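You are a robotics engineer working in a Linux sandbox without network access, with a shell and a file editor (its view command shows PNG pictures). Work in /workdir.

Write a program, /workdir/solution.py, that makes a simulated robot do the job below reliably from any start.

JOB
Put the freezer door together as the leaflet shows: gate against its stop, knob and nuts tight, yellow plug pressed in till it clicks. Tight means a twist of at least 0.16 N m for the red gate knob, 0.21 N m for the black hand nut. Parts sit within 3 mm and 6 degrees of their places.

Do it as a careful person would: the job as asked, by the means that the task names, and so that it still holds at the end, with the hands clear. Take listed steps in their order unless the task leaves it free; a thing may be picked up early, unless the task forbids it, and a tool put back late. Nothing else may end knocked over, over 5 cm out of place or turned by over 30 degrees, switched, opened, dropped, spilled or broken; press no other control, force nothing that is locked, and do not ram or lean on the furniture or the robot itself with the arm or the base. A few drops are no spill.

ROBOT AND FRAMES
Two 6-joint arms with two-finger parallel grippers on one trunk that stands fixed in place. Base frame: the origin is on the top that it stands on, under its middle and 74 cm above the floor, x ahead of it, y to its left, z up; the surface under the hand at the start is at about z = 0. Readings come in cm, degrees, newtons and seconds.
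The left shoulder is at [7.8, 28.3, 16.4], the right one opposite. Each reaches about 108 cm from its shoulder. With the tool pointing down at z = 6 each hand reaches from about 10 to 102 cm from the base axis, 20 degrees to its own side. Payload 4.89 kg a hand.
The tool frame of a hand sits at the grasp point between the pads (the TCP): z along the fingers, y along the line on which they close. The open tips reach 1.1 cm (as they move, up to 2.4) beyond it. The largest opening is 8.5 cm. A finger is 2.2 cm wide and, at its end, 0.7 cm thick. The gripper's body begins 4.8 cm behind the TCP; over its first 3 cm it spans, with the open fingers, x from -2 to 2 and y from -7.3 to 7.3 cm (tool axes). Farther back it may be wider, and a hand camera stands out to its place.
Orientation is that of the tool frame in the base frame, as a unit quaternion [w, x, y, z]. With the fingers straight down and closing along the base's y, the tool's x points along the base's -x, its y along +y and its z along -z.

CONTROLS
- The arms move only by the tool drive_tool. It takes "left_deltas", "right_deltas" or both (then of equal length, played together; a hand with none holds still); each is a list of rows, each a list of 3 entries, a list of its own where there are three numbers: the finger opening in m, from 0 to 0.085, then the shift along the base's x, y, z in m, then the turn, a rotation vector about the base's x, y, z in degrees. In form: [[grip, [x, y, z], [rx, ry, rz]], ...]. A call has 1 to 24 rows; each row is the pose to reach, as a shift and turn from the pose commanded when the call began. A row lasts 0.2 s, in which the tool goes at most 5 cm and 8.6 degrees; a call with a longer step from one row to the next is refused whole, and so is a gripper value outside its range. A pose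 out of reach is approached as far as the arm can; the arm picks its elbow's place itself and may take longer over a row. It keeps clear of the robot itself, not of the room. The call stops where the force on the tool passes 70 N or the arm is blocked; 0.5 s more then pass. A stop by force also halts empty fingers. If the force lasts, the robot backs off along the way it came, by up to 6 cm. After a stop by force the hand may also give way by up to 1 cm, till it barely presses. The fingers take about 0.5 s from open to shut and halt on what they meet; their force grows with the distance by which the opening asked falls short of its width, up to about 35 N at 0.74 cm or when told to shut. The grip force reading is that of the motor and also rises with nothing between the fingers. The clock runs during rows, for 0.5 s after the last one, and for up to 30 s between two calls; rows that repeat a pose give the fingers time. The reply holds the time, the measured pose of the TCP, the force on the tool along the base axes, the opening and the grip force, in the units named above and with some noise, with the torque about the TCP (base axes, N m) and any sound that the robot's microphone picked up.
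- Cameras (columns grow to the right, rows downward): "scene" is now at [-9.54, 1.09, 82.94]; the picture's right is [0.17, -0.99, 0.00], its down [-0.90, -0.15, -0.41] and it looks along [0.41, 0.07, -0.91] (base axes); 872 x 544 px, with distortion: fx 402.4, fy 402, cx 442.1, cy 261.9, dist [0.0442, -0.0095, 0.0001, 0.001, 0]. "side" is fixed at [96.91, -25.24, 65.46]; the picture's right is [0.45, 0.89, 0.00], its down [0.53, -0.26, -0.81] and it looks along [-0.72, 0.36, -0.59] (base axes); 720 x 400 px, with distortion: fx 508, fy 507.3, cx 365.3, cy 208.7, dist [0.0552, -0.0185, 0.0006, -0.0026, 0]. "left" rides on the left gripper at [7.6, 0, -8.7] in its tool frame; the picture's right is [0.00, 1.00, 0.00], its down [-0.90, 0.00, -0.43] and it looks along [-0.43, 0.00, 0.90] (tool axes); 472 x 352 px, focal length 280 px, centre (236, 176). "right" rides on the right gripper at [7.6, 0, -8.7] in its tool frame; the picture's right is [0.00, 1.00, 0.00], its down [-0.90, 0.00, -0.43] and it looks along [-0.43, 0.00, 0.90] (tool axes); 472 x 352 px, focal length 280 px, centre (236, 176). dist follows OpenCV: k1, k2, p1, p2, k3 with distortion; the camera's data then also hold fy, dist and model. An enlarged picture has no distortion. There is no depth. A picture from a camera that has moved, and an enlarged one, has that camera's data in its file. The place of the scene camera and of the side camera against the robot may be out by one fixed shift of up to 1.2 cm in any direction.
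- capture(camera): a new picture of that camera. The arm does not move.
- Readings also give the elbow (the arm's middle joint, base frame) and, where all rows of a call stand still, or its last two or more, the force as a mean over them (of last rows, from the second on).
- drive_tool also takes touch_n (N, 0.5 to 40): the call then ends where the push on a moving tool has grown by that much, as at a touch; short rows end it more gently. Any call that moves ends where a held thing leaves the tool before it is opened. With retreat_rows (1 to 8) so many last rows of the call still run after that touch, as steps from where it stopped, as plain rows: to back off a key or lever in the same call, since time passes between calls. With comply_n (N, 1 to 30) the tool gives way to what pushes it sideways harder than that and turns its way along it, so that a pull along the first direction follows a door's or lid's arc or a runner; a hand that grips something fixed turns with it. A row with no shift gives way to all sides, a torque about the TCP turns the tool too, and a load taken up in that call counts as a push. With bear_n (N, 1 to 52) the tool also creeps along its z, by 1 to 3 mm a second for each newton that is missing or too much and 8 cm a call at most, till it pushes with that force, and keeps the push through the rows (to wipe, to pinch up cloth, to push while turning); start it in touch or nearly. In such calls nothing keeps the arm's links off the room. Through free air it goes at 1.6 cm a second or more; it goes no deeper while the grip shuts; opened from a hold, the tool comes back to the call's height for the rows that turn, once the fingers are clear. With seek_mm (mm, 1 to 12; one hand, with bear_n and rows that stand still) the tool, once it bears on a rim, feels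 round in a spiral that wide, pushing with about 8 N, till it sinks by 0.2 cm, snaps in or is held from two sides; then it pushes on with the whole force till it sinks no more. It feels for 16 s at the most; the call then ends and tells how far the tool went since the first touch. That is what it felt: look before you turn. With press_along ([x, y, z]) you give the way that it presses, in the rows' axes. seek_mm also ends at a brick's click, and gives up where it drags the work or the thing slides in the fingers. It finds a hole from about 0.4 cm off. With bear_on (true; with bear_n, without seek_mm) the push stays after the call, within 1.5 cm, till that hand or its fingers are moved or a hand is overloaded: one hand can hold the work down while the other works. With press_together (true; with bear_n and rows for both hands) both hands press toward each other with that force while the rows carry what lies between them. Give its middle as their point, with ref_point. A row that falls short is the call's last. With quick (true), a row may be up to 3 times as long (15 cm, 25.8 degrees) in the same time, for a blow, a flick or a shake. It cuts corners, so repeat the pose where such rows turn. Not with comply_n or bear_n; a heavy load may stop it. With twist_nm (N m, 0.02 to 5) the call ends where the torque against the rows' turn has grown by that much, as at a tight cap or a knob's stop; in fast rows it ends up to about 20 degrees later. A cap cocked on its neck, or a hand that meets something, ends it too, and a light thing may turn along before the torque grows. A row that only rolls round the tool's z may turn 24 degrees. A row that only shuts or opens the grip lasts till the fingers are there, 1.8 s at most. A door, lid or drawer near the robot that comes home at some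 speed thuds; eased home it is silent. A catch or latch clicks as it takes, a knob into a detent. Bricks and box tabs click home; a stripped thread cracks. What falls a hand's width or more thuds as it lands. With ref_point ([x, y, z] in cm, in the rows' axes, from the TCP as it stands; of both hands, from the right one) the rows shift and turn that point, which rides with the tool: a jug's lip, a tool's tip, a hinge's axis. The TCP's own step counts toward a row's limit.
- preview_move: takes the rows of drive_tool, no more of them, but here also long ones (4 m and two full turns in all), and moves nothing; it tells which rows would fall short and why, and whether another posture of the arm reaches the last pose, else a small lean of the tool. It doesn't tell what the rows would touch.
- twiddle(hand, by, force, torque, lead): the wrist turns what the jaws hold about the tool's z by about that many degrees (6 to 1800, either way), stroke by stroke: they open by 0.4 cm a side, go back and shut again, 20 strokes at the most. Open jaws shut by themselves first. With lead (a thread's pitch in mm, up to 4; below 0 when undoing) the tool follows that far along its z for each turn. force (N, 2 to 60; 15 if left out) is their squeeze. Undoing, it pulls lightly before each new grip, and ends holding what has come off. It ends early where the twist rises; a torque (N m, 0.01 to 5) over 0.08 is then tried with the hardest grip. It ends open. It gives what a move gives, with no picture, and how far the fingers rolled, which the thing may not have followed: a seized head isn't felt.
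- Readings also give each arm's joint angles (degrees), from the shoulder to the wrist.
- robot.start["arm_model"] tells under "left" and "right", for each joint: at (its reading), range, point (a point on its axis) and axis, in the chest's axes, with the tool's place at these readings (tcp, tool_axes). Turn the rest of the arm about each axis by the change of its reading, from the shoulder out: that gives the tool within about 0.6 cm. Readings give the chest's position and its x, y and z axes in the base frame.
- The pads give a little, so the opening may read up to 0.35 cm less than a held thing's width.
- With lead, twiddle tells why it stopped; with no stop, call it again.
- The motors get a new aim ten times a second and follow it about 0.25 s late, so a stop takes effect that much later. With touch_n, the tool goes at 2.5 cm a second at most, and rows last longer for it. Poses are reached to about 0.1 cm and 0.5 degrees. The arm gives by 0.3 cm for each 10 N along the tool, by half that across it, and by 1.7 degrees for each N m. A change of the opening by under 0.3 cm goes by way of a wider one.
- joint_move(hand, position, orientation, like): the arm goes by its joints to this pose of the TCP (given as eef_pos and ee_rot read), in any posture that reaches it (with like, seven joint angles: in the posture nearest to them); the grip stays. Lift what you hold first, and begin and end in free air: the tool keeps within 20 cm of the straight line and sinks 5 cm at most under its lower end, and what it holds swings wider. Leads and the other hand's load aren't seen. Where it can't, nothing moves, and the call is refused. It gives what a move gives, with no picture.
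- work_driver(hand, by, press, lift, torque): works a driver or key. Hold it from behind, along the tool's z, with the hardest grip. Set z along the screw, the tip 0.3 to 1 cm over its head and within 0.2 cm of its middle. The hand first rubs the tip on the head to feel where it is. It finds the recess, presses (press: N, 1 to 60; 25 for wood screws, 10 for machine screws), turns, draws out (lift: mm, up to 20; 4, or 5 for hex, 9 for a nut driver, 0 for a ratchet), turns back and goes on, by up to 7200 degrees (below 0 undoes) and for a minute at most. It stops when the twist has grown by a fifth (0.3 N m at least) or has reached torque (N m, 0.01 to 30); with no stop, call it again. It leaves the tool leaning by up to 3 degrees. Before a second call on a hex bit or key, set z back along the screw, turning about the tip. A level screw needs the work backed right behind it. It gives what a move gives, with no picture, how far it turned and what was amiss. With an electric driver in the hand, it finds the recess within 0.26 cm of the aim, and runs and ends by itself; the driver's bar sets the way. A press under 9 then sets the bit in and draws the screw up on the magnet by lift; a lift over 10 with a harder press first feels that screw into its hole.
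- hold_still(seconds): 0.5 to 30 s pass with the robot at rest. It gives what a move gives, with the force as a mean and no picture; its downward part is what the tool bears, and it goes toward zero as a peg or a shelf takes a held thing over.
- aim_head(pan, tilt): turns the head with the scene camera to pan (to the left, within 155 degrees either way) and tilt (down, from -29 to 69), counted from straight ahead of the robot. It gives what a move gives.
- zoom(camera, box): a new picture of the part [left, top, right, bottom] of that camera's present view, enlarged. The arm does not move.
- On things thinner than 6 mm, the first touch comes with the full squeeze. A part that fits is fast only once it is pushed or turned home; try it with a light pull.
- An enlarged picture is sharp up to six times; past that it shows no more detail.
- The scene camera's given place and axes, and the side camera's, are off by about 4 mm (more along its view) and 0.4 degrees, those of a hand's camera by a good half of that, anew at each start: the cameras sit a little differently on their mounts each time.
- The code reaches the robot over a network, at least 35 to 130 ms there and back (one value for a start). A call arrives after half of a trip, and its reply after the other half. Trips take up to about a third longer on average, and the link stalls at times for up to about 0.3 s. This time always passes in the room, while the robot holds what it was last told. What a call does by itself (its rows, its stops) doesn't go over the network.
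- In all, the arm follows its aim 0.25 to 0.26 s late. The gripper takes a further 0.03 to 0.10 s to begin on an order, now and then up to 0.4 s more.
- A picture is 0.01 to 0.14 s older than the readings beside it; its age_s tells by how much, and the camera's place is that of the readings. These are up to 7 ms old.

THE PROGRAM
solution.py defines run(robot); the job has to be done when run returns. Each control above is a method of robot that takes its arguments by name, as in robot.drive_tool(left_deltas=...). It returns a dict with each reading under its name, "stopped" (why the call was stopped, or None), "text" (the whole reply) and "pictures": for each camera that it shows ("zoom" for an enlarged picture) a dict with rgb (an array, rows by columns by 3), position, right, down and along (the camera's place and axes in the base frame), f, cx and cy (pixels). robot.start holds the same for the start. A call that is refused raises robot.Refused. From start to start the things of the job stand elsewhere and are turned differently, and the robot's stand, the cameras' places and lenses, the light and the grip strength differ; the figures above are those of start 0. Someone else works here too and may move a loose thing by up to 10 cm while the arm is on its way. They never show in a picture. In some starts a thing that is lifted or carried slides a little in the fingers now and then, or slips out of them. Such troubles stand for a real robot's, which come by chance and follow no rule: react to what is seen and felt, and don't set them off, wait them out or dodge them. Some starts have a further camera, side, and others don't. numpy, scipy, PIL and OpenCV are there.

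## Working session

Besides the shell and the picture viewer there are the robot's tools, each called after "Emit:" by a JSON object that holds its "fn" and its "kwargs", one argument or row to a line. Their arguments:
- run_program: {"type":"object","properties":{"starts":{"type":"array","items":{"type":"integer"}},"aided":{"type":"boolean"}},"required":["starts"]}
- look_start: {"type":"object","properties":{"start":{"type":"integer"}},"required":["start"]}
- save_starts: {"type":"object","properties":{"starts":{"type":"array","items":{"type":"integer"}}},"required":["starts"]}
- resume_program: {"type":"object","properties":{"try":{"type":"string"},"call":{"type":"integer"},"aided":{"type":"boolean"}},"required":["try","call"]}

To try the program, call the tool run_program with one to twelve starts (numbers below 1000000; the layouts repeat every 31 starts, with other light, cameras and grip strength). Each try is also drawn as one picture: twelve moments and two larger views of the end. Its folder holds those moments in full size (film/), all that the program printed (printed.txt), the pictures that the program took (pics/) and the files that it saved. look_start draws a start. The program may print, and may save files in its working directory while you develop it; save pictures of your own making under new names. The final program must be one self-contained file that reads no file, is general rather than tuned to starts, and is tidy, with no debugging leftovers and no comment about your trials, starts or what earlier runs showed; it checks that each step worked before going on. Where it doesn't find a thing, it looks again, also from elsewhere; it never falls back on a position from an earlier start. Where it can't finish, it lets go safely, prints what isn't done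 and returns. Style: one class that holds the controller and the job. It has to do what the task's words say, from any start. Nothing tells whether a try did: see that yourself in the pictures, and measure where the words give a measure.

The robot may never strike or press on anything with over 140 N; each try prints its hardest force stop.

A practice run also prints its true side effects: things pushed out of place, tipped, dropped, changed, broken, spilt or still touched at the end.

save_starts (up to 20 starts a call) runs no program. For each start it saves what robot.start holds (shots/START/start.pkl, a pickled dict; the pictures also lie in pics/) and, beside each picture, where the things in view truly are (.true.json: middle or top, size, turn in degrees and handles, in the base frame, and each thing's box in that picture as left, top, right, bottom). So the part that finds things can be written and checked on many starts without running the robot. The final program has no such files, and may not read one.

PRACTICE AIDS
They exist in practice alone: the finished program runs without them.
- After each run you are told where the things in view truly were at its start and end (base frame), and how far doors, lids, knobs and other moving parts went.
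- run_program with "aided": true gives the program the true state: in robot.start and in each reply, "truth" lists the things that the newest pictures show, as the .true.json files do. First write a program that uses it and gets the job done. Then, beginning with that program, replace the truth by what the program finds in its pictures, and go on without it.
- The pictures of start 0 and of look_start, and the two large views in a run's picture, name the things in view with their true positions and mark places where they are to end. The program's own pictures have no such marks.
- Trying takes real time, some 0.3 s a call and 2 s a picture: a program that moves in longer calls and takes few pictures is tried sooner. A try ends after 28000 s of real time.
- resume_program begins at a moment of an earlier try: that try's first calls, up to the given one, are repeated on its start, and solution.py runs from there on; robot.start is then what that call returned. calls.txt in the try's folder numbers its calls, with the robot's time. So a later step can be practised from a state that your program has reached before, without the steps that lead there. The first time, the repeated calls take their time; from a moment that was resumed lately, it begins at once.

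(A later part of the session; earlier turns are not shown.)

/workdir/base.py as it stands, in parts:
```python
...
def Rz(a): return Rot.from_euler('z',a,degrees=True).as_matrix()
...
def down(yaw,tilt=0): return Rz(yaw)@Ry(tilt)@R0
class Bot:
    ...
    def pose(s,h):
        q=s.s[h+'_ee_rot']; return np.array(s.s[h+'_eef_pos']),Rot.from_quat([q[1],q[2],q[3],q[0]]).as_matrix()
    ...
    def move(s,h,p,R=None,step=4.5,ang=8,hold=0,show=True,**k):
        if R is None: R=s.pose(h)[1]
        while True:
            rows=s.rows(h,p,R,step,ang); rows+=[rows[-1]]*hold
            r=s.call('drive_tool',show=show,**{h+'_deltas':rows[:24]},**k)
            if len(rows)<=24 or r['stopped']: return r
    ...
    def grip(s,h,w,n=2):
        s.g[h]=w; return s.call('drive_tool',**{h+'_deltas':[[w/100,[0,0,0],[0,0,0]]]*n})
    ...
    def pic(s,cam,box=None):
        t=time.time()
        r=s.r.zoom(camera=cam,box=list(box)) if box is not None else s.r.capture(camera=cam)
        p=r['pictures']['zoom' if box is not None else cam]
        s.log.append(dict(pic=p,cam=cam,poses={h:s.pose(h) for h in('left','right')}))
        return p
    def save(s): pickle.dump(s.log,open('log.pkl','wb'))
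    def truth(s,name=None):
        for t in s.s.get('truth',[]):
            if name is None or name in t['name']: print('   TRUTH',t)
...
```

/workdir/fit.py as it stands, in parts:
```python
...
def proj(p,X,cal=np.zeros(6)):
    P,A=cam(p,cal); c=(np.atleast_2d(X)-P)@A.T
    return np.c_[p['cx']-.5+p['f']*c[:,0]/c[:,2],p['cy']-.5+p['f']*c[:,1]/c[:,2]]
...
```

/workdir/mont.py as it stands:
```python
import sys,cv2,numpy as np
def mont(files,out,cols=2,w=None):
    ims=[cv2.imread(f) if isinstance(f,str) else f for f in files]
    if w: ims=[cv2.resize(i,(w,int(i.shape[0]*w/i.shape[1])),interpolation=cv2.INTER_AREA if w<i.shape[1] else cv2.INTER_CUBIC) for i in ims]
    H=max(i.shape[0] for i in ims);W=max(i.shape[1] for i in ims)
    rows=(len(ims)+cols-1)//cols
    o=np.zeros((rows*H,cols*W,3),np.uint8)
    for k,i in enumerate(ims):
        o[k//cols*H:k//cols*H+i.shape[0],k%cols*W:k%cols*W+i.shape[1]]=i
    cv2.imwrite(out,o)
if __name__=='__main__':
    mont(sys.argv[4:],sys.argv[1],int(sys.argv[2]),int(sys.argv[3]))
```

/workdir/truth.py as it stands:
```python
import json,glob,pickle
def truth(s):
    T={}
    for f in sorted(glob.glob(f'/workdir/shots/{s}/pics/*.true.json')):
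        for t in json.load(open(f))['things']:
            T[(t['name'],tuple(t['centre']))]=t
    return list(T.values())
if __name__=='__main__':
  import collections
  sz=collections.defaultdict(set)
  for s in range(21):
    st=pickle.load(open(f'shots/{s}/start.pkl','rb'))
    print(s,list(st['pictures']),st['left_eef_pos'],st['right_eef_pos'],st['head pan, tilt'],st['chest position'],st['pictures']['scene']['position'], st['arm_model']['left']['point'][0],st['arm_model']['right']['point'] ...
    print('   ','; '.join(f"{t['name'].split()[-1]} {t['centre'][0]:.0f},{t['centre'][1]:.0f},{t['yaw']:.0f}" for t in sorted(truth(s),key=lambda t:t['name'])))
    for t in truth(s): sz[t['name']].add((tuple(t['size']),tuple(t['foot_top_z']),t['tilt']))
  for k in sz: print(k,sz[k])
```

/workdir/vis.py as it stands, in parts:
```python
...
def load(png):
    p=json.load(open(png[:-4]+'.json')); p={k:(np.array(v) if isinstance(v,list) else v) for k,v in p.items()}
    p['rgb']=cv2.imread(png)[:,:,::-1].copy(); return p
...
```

View /tmp/a.png

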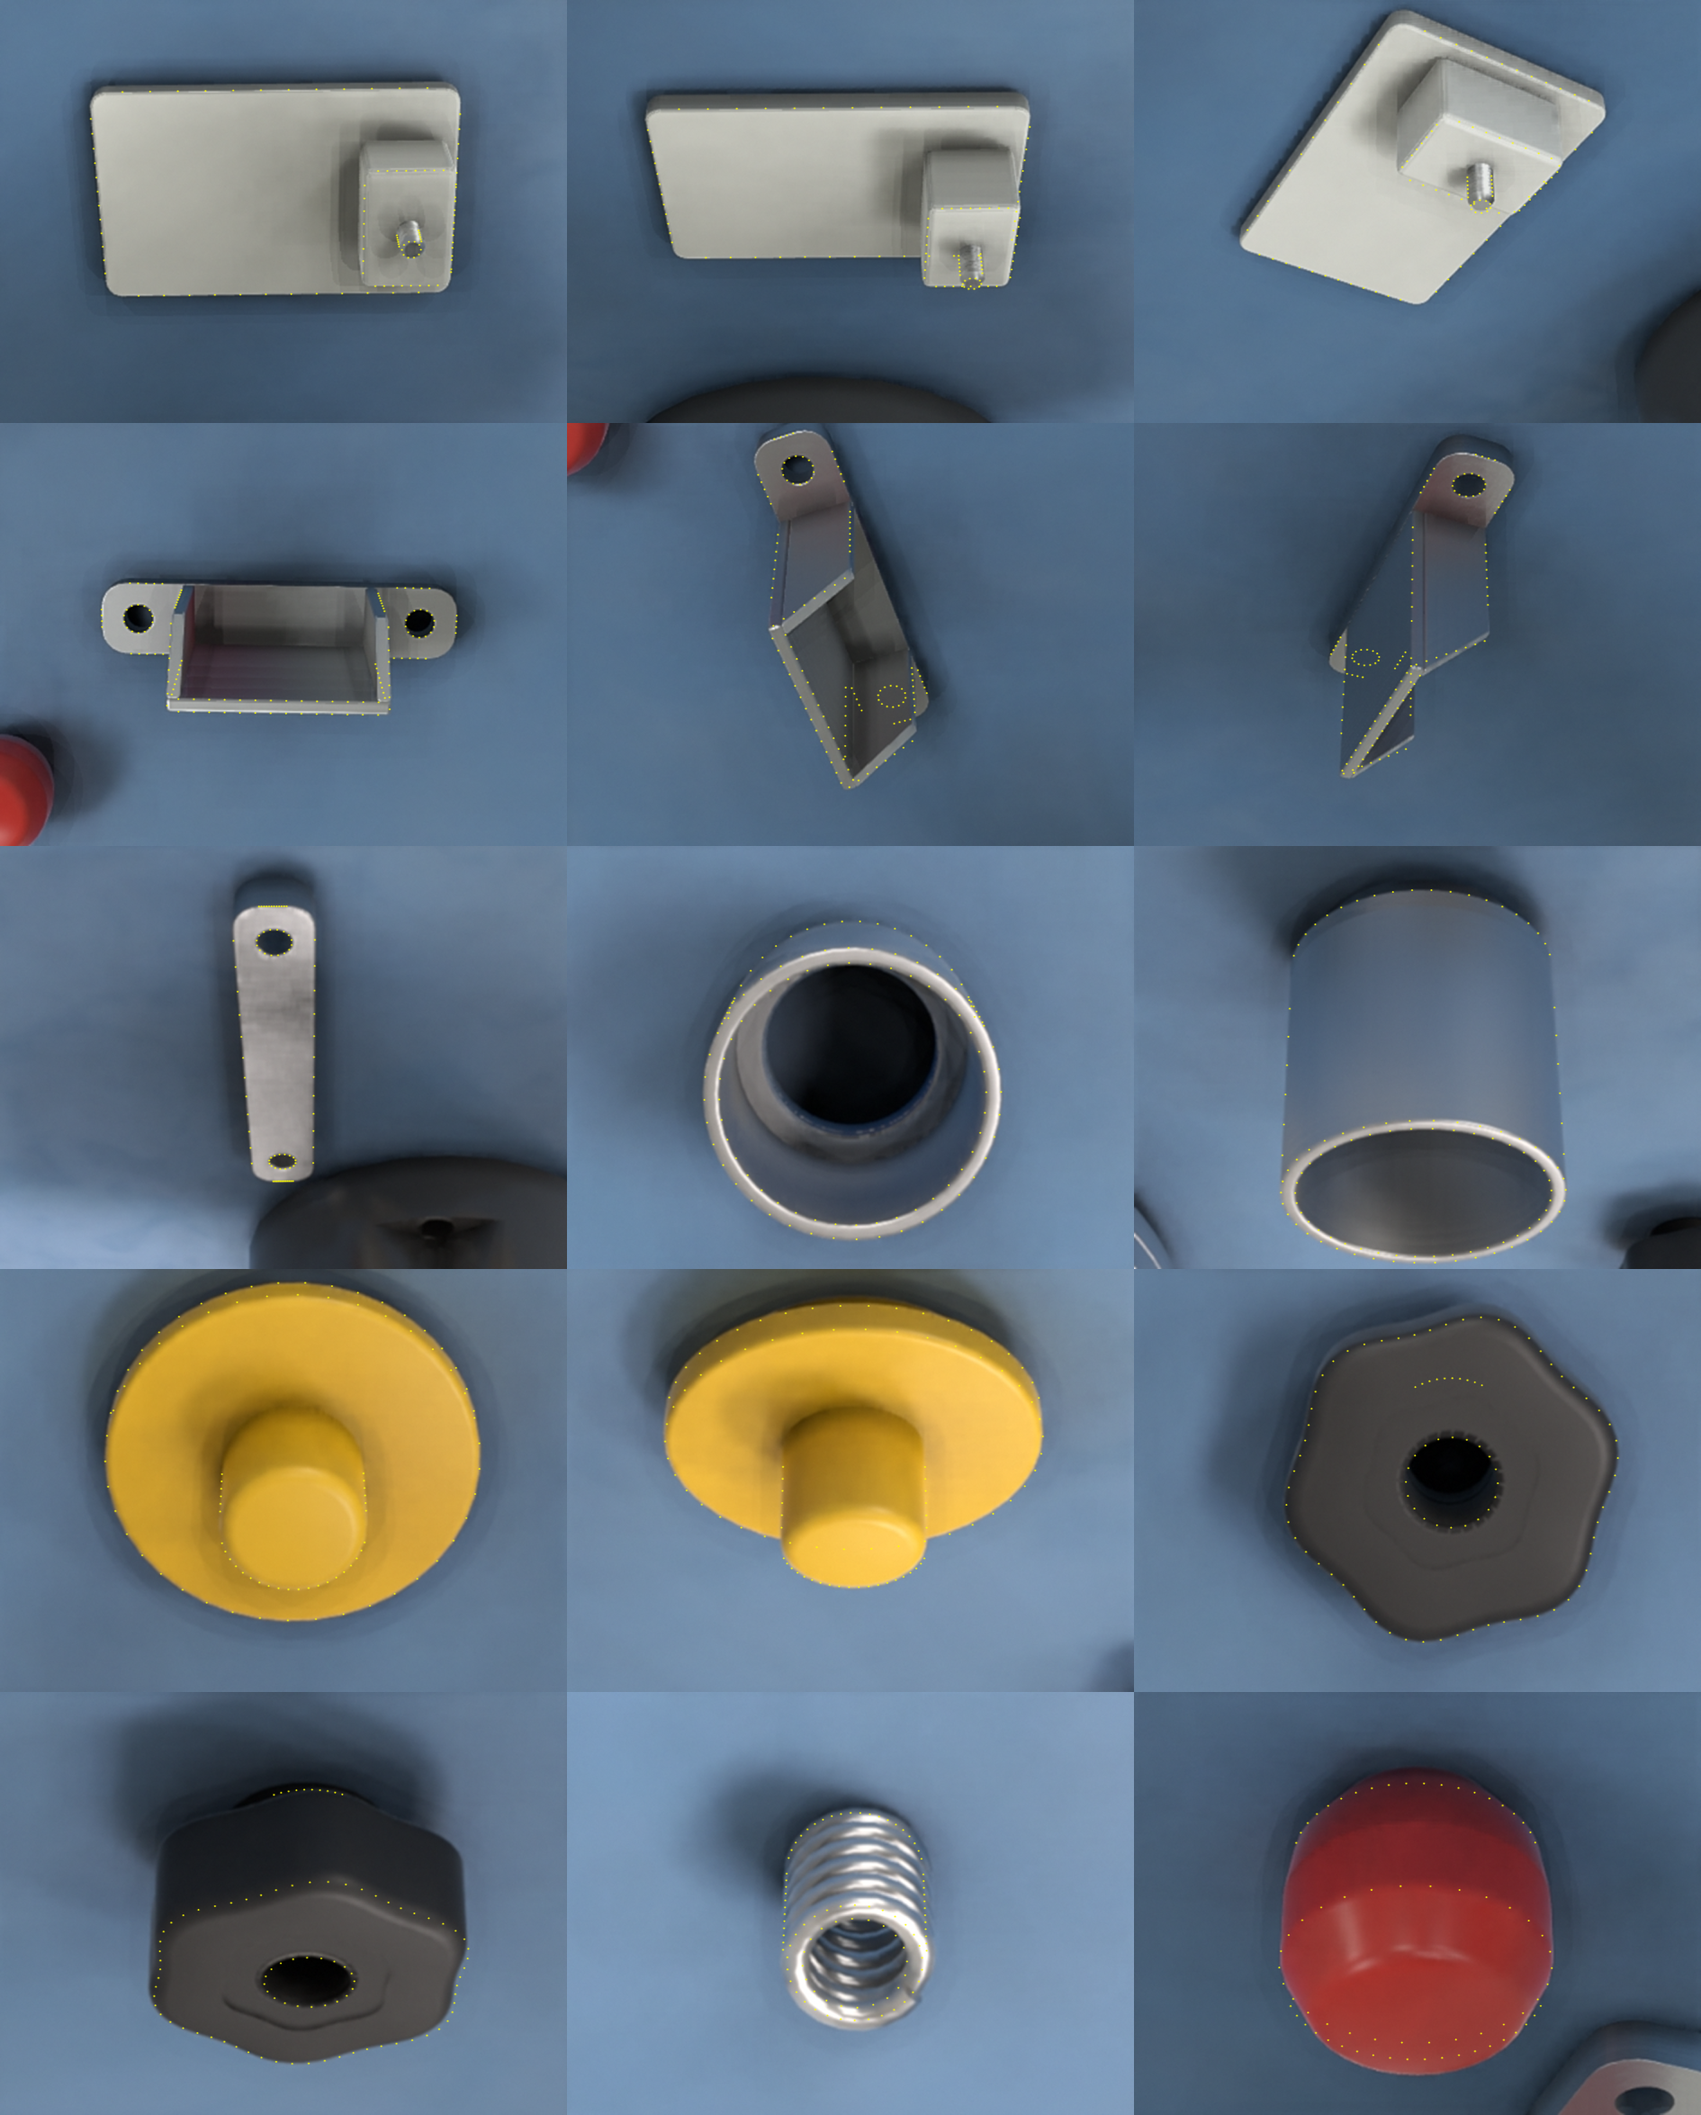

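```bash
cd /workdir
python3 - <<'E'
from vis import *
from mont import mont
ims=[]
for s in (2,11,12,13,18,7):
    p=pickle.load(open(f'shots/{s}/start.pkl','rb')); pt=p['head pan, tilt']; p=p['pictures']['side']
    im=cv2.resize(p['rgb'][:,:,::-1],None,fx=3,fy=3,interpolation=cv2.INTER_CUBIC)
    for z in range(0,60,5):
        for x in (-10,-5,0,5):
            u=proj(p,[x*np.cos(np.radians(pt[0])),x*np.sin(np.radians(pt[0])),z])[0]*3; cv2.circle(im,(int(u[0]),int(u[1])),2,(0,0,255) if x==0 else (0,255,255),-1)
    u=(proj(p,[0,0,0])[0]*3).astype(int); im=im[max(0,u[1]-600):u[1]+100,max(0,u[0]-150):u[0]+150]; ims.append(im); print(s,pt,p['position'])
mont(ims,'/tmp/a.png',6)
E
```

```text
2 [18.2, 69.6] [65.44 53.47 98.24]
11 [-14.2, 66.4] [ 68.13 -57.84  81.89]
12 [-12.2, 64.3] [ 85.76 -45.32  71.85]
13 [-12.5, 65.2] [159.02 -52.42 108.31]
18 [24.3, 68.7] [103.09  13.87  71.07]
7 [13.7, 67.8] [90.69 -1.32 88.66]
```

View /tmp/a.png

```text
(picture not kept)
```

```bash
cd /workdir; cat > exp.py <<'E'
def run(robot):
    b=Bot(robot); rng=np.random.default_rng(1); out=[]
    # gripper shape, leaflet
    b.move('right',[35,-15,25],down(0),show=False); b.move('left',[35,22,25],down(0),show=False)
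    b.move('right',[35,-8,22],down(0),show=False); 
    b.move('left',[35,22,28],down(-90),show=False)
    b.move('right',[35,-12,20],down(90),show=False)
    b.move('right',[35,-12,20],down(0),show=False)
    for w in (8.5,3,0):
        b.grip('right',w,4)
        p=robot.start['pictures']['side']; u=proj(p,[35,-12,27])[0]; b.pic('side',[u[0]-110,u[1]-65,u[0]+110,u[1]+65]); b.log[-1]['w']=w
    b.move('right',[35,-12,20],down(65),show=False)
    for w in (8.5,3):
        b.grip('right',w,4); b.pic('side',[u[0]-110,u[1]-65,u[0]+110,u[1]+65]); b.log[-1]['w']=w
    b.move('right',[35,-12,20],down(-20),show=False)
    for w in (8.5,3):
        b.grip('right',w,4); b.pic('side',[u[0]-110,u[1]-65,u[0]+110,u[1]+65]); b.log[-1]['w']=w
    p=robot.start['pictures']['scene']
    b.pic('scene',[345,5,545,175]); b.pic('scene',[475,128,525,168]); b.pic('scene',[430,125,480,165]); b.pic('scene',[475,85,525,125])
    b.save()
    def probe(h,n,gen):
        for i in range(n):
            p0,Ra=b.pose(h); P,Rs,g=gen(); 
            rows=[[g/100,list((p-p0)/100),list(Rot.from_matrix(R@Ra.T).as_rotvec(degrees=True))] for p,R in zip(P,Rs)]
            try: t=robot.preview_move(**{h+'_deltas':rows})['text']
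            except robot.Refused as e: t='REF '+str(e)
            out.append(dict(h=h,P=P,R=Rs,g=g,t=t,poses={k:b.pose(k) for k in('left','right')}))
    def toward(c,a0,a1,r0,yaw0,leanmax):
        def gen():
            a=rng.uniform(a0,a1); z=rng.choice([3,3,8,15,25]); d=Rz(a)@[1,0,0]; 
            R=Rot.from_rotvec(np.cross([0,0,1],d)*rng.choice([0,0,1])*rng.uniform(0,leanmax),degrees=True).as_matrix()@down(yaw0+rng.uniform(-130,130))
            P=[np.array([*c,z])+d*r for r in np.linspace(r0,r0-23,24)]
            return P,[R]*24,rng.choice([2,8.5])
        return gen
    t=time.time()
    b.move('left',[50,42,35],down(0),show=False); b.move('right',[30,-10,20],down(40),show=False)
    probe('right',100,toward([6,-42],0,100,32,40,40))
    probe('right',100,toward([0,0],-90,60,27,60,20))
    b.move('left',[10,18,45],down(-60),show=False)
    b.move('left',[-5,20,50],down(-70),show=False)
    probe('right',100,toward([6,42],-100,10,30,60,20))
    print(time.time()-t,b.s['left_joint angles'],b.pose('left')[0])
    pickle.dump(out,open('probe.pkl','wb'))
E
cat base.py exp.py > solution.py
```

```text
(no output)
```

Emit:
{"fn": "run_program", "kwargs": {
  "starts": [0],
  "aided": true
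}}

```text
start 0: the program ran to its end; ended at 70 s after 330 calls; force stops 0; side effects: none; picture: runs/006_start0/film.png
truly, at the start (base frame, cm): round steel door plate middle [32.1, 15.8, 4.0], turned -87.0 degrees; red port seal middle [7.3, 22.4, 0.8], turned -99.0 degrees; white slide gate middle [23.0, 38.2, 1.8], turned 171.0 degrees; pressure bar middle [12.8, -28.2, 0.6], turned -139.0 degrees; gate spring middle [15.5, -2.8, 1.0], turned -152.0 degrees; gate spring middle [15.4, 4.8, 1.0], turned 130.0 degrees; steel chute middle [38.2, 42.6, 2.5], turned 39.0 degrees; steel filler neck middle [40.5, -4.5, 2.4], turned 56.0 degrees; black hand nut middle [29.4, -8.4, 0.9], turned -106.0 degrees; black hand nut middle [34.8, -21.7, 0.9], turned 70.0 degrees; red gate knob middle [35.5, 34.7, 1.5], turned -7.0 degrees; yellow filler plug middle [44.4, -17.2, 1.4], turned -42.0 degrees; door leaflet middle [64.5, 14.0, 13.3], turned -90.0 degrees; glove carton middle [68.0, 61.0, 6.0], turned -95.0 degrees
truly, at the end (base frame, cm): round steel door plate middle [32.1, 15.8, 4.0], turned -87.0 degrees; red port seal middle [7.3, 22.4, 0.8], turned -99.0 degrees; white slide gate middle [23.0, 38.2, 1.8], turned 171.0 degrees; pressure bar middle [12.8, -28.2, 0.6], turned -139.0 degrees; gate spring middle [15.5, -2.8, 1.0], turned -152.0 degrees; gate spring middle [15.4, 4.8, 1.0], turned 130.0 degrees; steel chute middle [38.2, 42.6, 2.5], turned 39.0 degrees; steel filler neck middle [40.5, -4.5, 2.4], turned 56.0 degrees; black hand nut middle [29.4, -8.4, 0.9], turned -106.0 degrees; black hand nut middle [34.8, -21.7, 0.9], turned 70.0 degrees; red gate knob middle [35.5, 34.7, 1.5], turned -7.0 degrees; yellow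 filler plug middle [44.4, -17.2, 1.4], turned -42.0 degrees; door leaflet middle [64.5, 14.0, 13.3], turned -90.0 degrees
drive_tool {} t=16.5 rt=1.0 right [35.01, -11.98, 20.04] [-0.002, 0.003, 1.0, 0.001] [-0.9, 0.2, 0.3] [0.0, -0.01, -0.01] 8.53 0.1 None ["right joints allow a turn about the tool's z of: [140.0, -200.0]"] []
drive_tool {} t=18.8 rt=1.7 right [35.01, -11.98, 20.04] [-0.002, 0.003, 1.0, 0.001] [-0.1, -0.7, 0.0] [0.02, 0.03, 0.0] 2.95 0.0 None ["right joints allow a turn about the tool's z of: [140.0, -200.0]"] []
drive_tool {} t=20.5 rt=1.1 right [35.01, -11.98, 20.03] [-0.002, 0.003, 1.0, 0.001] [-0.3, -0.3, -0.1] [0.01, 0.02, -0.01] 0.0 28.1 None ["right joints allow a turn about the tool's z of: [140.0, -200.0]"] []
drive_tool {} t=24.9 rt=1.4 right [34.97, -11.95, 19.93] [0.001, -0.54, 0.842, 0.0] [0.3, 0.0, 0.2] [0.01, -0.01, 0.03] 8.52 0.1 None ["right joints allow a turn about the tool's z of: [210.0, -130.0]"] []
drive_tool {} t=26.8 rt=1.5 right [34.97, -11.95, 19.93] [0.001, -0.54, 0.842, 0.0] [-0.4, 0.6, 0.3] [-0.02, -0.04, 0.04] 3.04 0.1 None ["right joints allow a turn about the tool's z of: [210.0, -130.0]"] []
drive_tool {} t=31.5 rt=1.2 right [34.98, -12.02, 20.02] [0.001, 0.175, 0.984, -0.002] [0.1, -0.5, 0.8] [0.01, -0.03, -0.01] 8.5 0.0 None ["right joints allow a turn about the tool's z of: [120.0, -220.0]"] []
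drive_tool {} t=33.4 rt=1.5 right [34.98, -12.02, 20.02] [0.001, 0.175, 0.984, -0.002] [0.2, -0.4, 0.2] [-0.01, 0.01, -0.02] 2.94 0.1 None ["right joints allow a turn about the tool's z of: [120.0, -220.0]"] []
122.734947681427 [83.2, -31.7, 0.0, 88.5, 56.9, 90.3, 13.1] [-4.77 20.06 49.85]
```

```bash
cd /workdir; python3 - <<'E'
from fit import *
from mont import mont
L=pickle.load(open('runs/006_start0/log.pkl','rb'))
ims=[]
for i,ax in ((0,1),(1,1),(5,1),(6,1),(3,0),(4,0)):
    l=L[i]; p=l['pic']; t,R=l['poses']['right']
    u=np.arange(-11,11,.04); v=np.arange(-20,4,.04); U,V=np.meshgrid(u,v); X=np.zeros((U.size,3)); X[:,ax]=U.ravel(); X[:,2]=V.ravel()
    q=proj(p,X@R.T+t).astype(np.float32).reshape(*U.shape,2); im=cv2.remap(p['rgb'],q[...,0],q[...,1],cv2.INTER_CUBIC)[:,:,::-1].copy()
    im=(255*(im/255.)**.6).astype(np.uint8)
    for x in range(-10,11):
        for z in range(-19,4): cv2.circle(im,(int((x+11)/.04),int((z+20)/.04)),1,(0,0,255) if x%5==0 or z%5==0 else (0,255,255),-1)
    ims.append(im)
mont([ims[i] for i in (2,3,4)],'/tmp/a.png',3)
mont([L[i]['pic']['rgb'][:,:,::-1] for i in (8,9,10)],'/tmp/b.png',3,600)
import re,collections
P=pickle.load(open('runs/006_start0/probe.pkl','rb'))
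print(collections.Counter((i//100,re.sub(r'[-\d.]+','#',x['t'].split('(')[-1].split(';')[0])) for i,x in enumerate(P)))
print(P[0]['t']);print(P[150]['t'])
E
```

```text
Counter({(0, "row #: the arm would meet the robot's body"): 99, (1, "row #: the arm would meet the robot's body"): 64, (2, 'row #: the arm would meet the other arm'): 59, (1, 'every row is in reach'): 28, (2, "row #: the arm would meet the robot's body"): 28, (1, 'row #: the arm would meet the other arm'): 8, (2, '# is at the shoulder)'): 8, (2, 'every row is in reach'): 5, (0, '# is at the shoulder)'): 1})
right hand would fall short: row 18, 19, 20, 21, 22, 23, 24 (row 18: the arm would meet the robot's body; short by 0.7 cm and 0.0 degrees; no clear posture reaches the last pose from here)
right hand would fall short: row 21, 22, 23, 24 (row 21: the arm would meet the robot's body; short by 1.2 cm and 0.0 degrees; no clear posture reaches the last pose from here)
```

View /tmp/a.png

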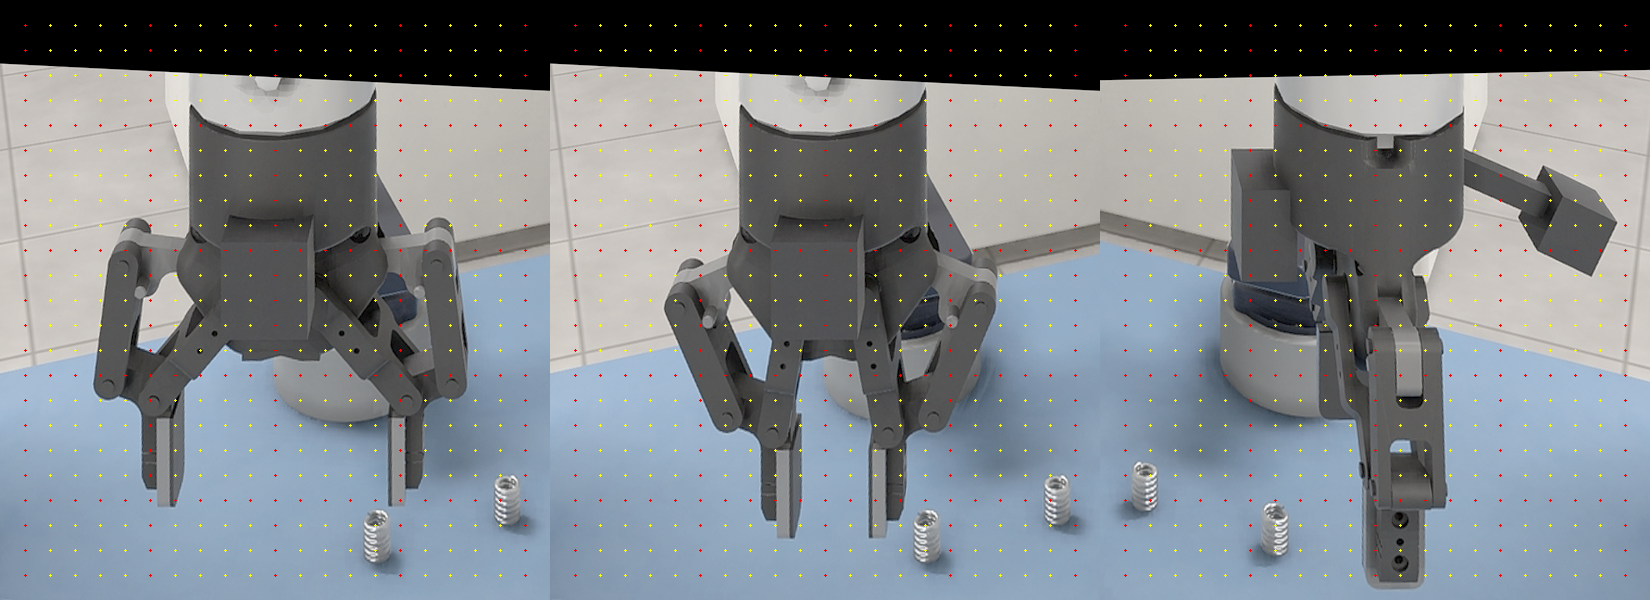

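View /tmp/b.png

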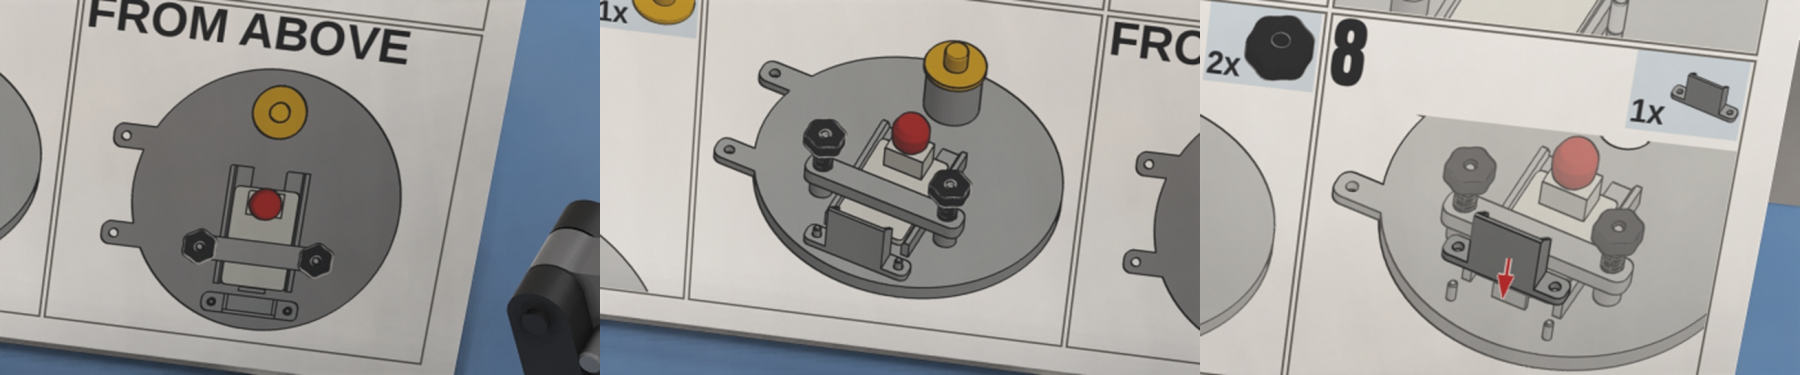

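```bash
cd /workdir; cat > kin.py <<'E'
import numpy as np, pickle, re
from scipy.spatial.transform import Rotation as Rot
UP=np.array([0,0,1.])
def chain(a,b,r,n): return [np.r_[a+(b-a)*t,r] for t in np.linspace(0,1,n)]
def arm(hand,p,R,g):
    s=1 if hand=='left' else -1; B=np.array([6,42.*s,0]); x,y,z=R.T
    P5=p-24.2*z; d=P5-B; r=np.hypot(*d[:2])
    if r<14: return None
    th=np.arctan2(d[1],d[0])+s*np.arcsin(13.4/r); h=np.array([np.cos(th),np.sin(th),0]); l=s*np.array([-h[1],h[0],0])
    w=s*np.cross(z,l); w/=np.linalg.norm(w); P4=P5-10*w; W=P4+12.7*l
    a,b=(W-B)@h,W[2]-16.4; D=np.hypot(a,b)
    if not 11.9<D<81.6: return None
    e=np.arctan2(b,a)+np.arccos((42.5**2+D*D-39.2**2)/(85*D)); S=B+16.4*UP; E=S+42.5*(np.cos(e)*h+np.sin(e)*UP)
    tip=2.4-1.3*(g/8.5)**2.5
    out=dict(base=chain(B+0*UP,B+0*UP,7.5,1)+chain(B+6*UP,B+18.4*UP,6,4),shoulder=chain(S-4*l,S-15.8*l,6,4),upper=chain(S-13.8*l,E-13.8*l,5,12),elbow=chain(E-14.7*l,E-2.7*l,5.5,4),
      fore=chain(E-.7*l,W,3.8,12),w1=chain(W+2*l,P4,4,5),w2=chain(P4-w,P5+w,4,4),w3=chain(P5-2*z,P5+8*z,4,4),body=chain(p-13.5*z,p-8.5*z,4,3),box=chain(p-4.5*x-11*z,p-4.5*x-8*z,1.8,2),
      cam=chain(p+7.6*x-9.3*z,p+4.5*x-12*z,2,2),
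      link=sum([chain(p+k*(5.2+g*.1)*y-9.5*z,p+k*(g/2+1.8)*y+(tip-5.2)*z,1.6,4) for k in(1,-1)],[]),
      finger=sum([chain(p+k*(g/2+.5)*y+(tip-3.5)*z,p+k*(g/2+.3)*y+(tip-1)*z,1.1,3) for k in(1,-1)],[]))
    return {k:np.array(v) for k,v in out.items()},(np.degrees(th),90-np.degrees(e))
def pole(pan):
    f=np.array([np.cos(np.radians(pan)),np.sin(np.radians(pan)),0])
    return dict(foot=np.array(chain(2*UP,3*UP,5.2,2)),bracket=np.array(chain(5*f+10*UP,-10*f+10*UP,2.6,7)),pole=np.array(chain(10*UP,-12*f+80*UP,1.8,30)))
def gap(a,b): return (np.linalg.norm(a[:,None,:3]-b[None,:,:3],axis=2)-a[:,None,3]-b[None,:,3]).min()
if __name__=='__main__':
    import collections
    P=pickle.load(open('runs/006_start0/probe.pkl','rb')); res=collections.defaultdict(list)
    for i,x in enumerate(P):
        m=re.search(r'\(row (\d+): (.*?); short by ([\d.]+)',x['t'])
        O=arm('left',*x['poses']['left'],8.5)[0]; O={'o_'+k:v for k,v in O.items()}; O.update(pole(9.6))
        def clear(p):
            A=arm('right',p,x['R'][0],x['g'])
            if A is None: return (-9,'ik','')
            A=A[0]; c=[(gap(A[a],O[b]),a,b) for a in A for b in O]
            c+=[(gap(A[a],A[b]),a,b) for a in('w2','w3','body','box','cam','link','finger') for b in('base','shoulder','upper')]+[(gap(A[a],A[b]),a,b) for a in('w1',) for b in('base','shoulder','upper')]+[(gap(A[a],A['fore']),a,'fore') for a in('cam','link')]
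            return min(c)
        if not m: c=min(clear(p) for p in x['P']); res['FREE '+c[1]+' '+c[2]].append(c[0]); continue
        k=int(m[1])-1
        if k==0: continue
        d=x['P'][0]-x['P'][1]; c=clear(x['P'][k]+d*min(1,float(m[3]))); res[c[1]+' '+c[2]+' '+m[2][-8:]].append(c[0])
    for k in sorted(res): print(k,np.sort(res[k]).round(1))
E
python3 kin.py
```

```text
FREE body pole [-0.   1.1  1.2]
FREE box pole [-1.9 -1.2  0.7  2.2  3.2]
FREE cam pole [-0.3 -0.   0.6  1.   1.6]
FREE elbow pole [0.5 0.5]
FREE finger bracket [0.  0.1 0.4]
FREE finger o_base [1.7 3.3]
FREE finger pole [1.1 2.2]
FREE ik  [-9]
FREE link pole [-1.4 -1.3 -0.7 -0.7 -0.6 -0.3 -0.1  0.4  0.8  1.3]
body bracket t's body [-2.7 -2.7 -2.4 -1.6]
box bracket t's body [-3.  -3.  -2.7]
box o_base t's body [2.7]
box o_base ther arm [-0.3  0.6  1.   1.4  1.4  1.4  1.5  1.5  1.5  1.5  1.6  1.6  1.6  1.6
  1.7  2.   2.   2.2  2.3]
box pole t's body [-1.3]
box shoulder t's body [2.1 2.7]
cam bracket t's body [-2.1 -2.1 -1.7 -1.4 -1.3 -1.1]
cam o_base t's body [2.7]
cam o_base ther arm [0.1 0.5 1.2 1.2 1.5 1.7 1.8 2.  2.1 2.2 2.2 2.3 2.4 2.6]
cam pole t's body [-1.5 -1.3 -1.3 -0.5 -0.3]
cam shoulder t's body [1.1 1.3 1.6 1.7 1.7 1.7 1.8 2.4 2.5 2.5 2.7 2.7 2.7 2.8 3.1 3.2]
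elbow pole houlder) [8.1]
elbow pole t's body [-5.4 -5.1 -4.9 -3.6 -1.1 -0.1  0.1  1.2  1.6  1.7  1.7  3.1]
elbow pole ther arm [1.4]
finger base t's body [2.  2.8]
finger bracket t's body [-3.  -2.4 -2.3 -1.5 -0.1]
finger foot t's body [-1.9 -1.8 -0.4 -0.1  0.1]
finger o_base t's body [2.5 2.8 2.8 3.4]
finger o_base ther arm [1.2 1.4 1.5 1.6]
finger shoulder t's body [1.3 2.  2.2 2.2 2.5 2.7 2.7 2.8 2.9 3.  3.  3.  3.  3.1 3.1 3.2 3.2]
link bracket t's body [-3.8 -3.6 -3.4 -3.3 -3.2 -3.1 -2.8 -2.4 -2.3 -2.  -1.9 -1.6 -1.3 -0.9]
link o_base t's body [1.2 2.3 2.6 2.7 3.1 3.4 3.4 3.6 3.7 3.9 4.4]
link o_base ther arm [-0.5 -0.4 -0.3 -0.3  0.9  1.1  1.2  1.2  1.4  1.4  1.6  1.7  1.7  1.8
  2.1  2.3  2.4]
link o_shoulder ther arm [-0.4  3. ]
link pole t's body [-1.8 -0.3]
link shoulder t's body [0.5 0.5 0.7 1.1 1.4 1.4 1.7 2.3 2.5 2.8 2.8 2.9 3.  3.  3.  3.3 3.3 3.3
 3.4 3.7]
w1 base t's body [3.8 3.8 3.9 3.9 3.9 3.9 3.9 3.9 3.9 3.9 3.9 3.9 3.9 4.  4.  4.  4.  4.
 4.  4.  4.  4.  4.  4.  4.  4. ]
w2 o_finger ther arm [-0.3  0.8]
w3 o_link ther arm [0.9]
```

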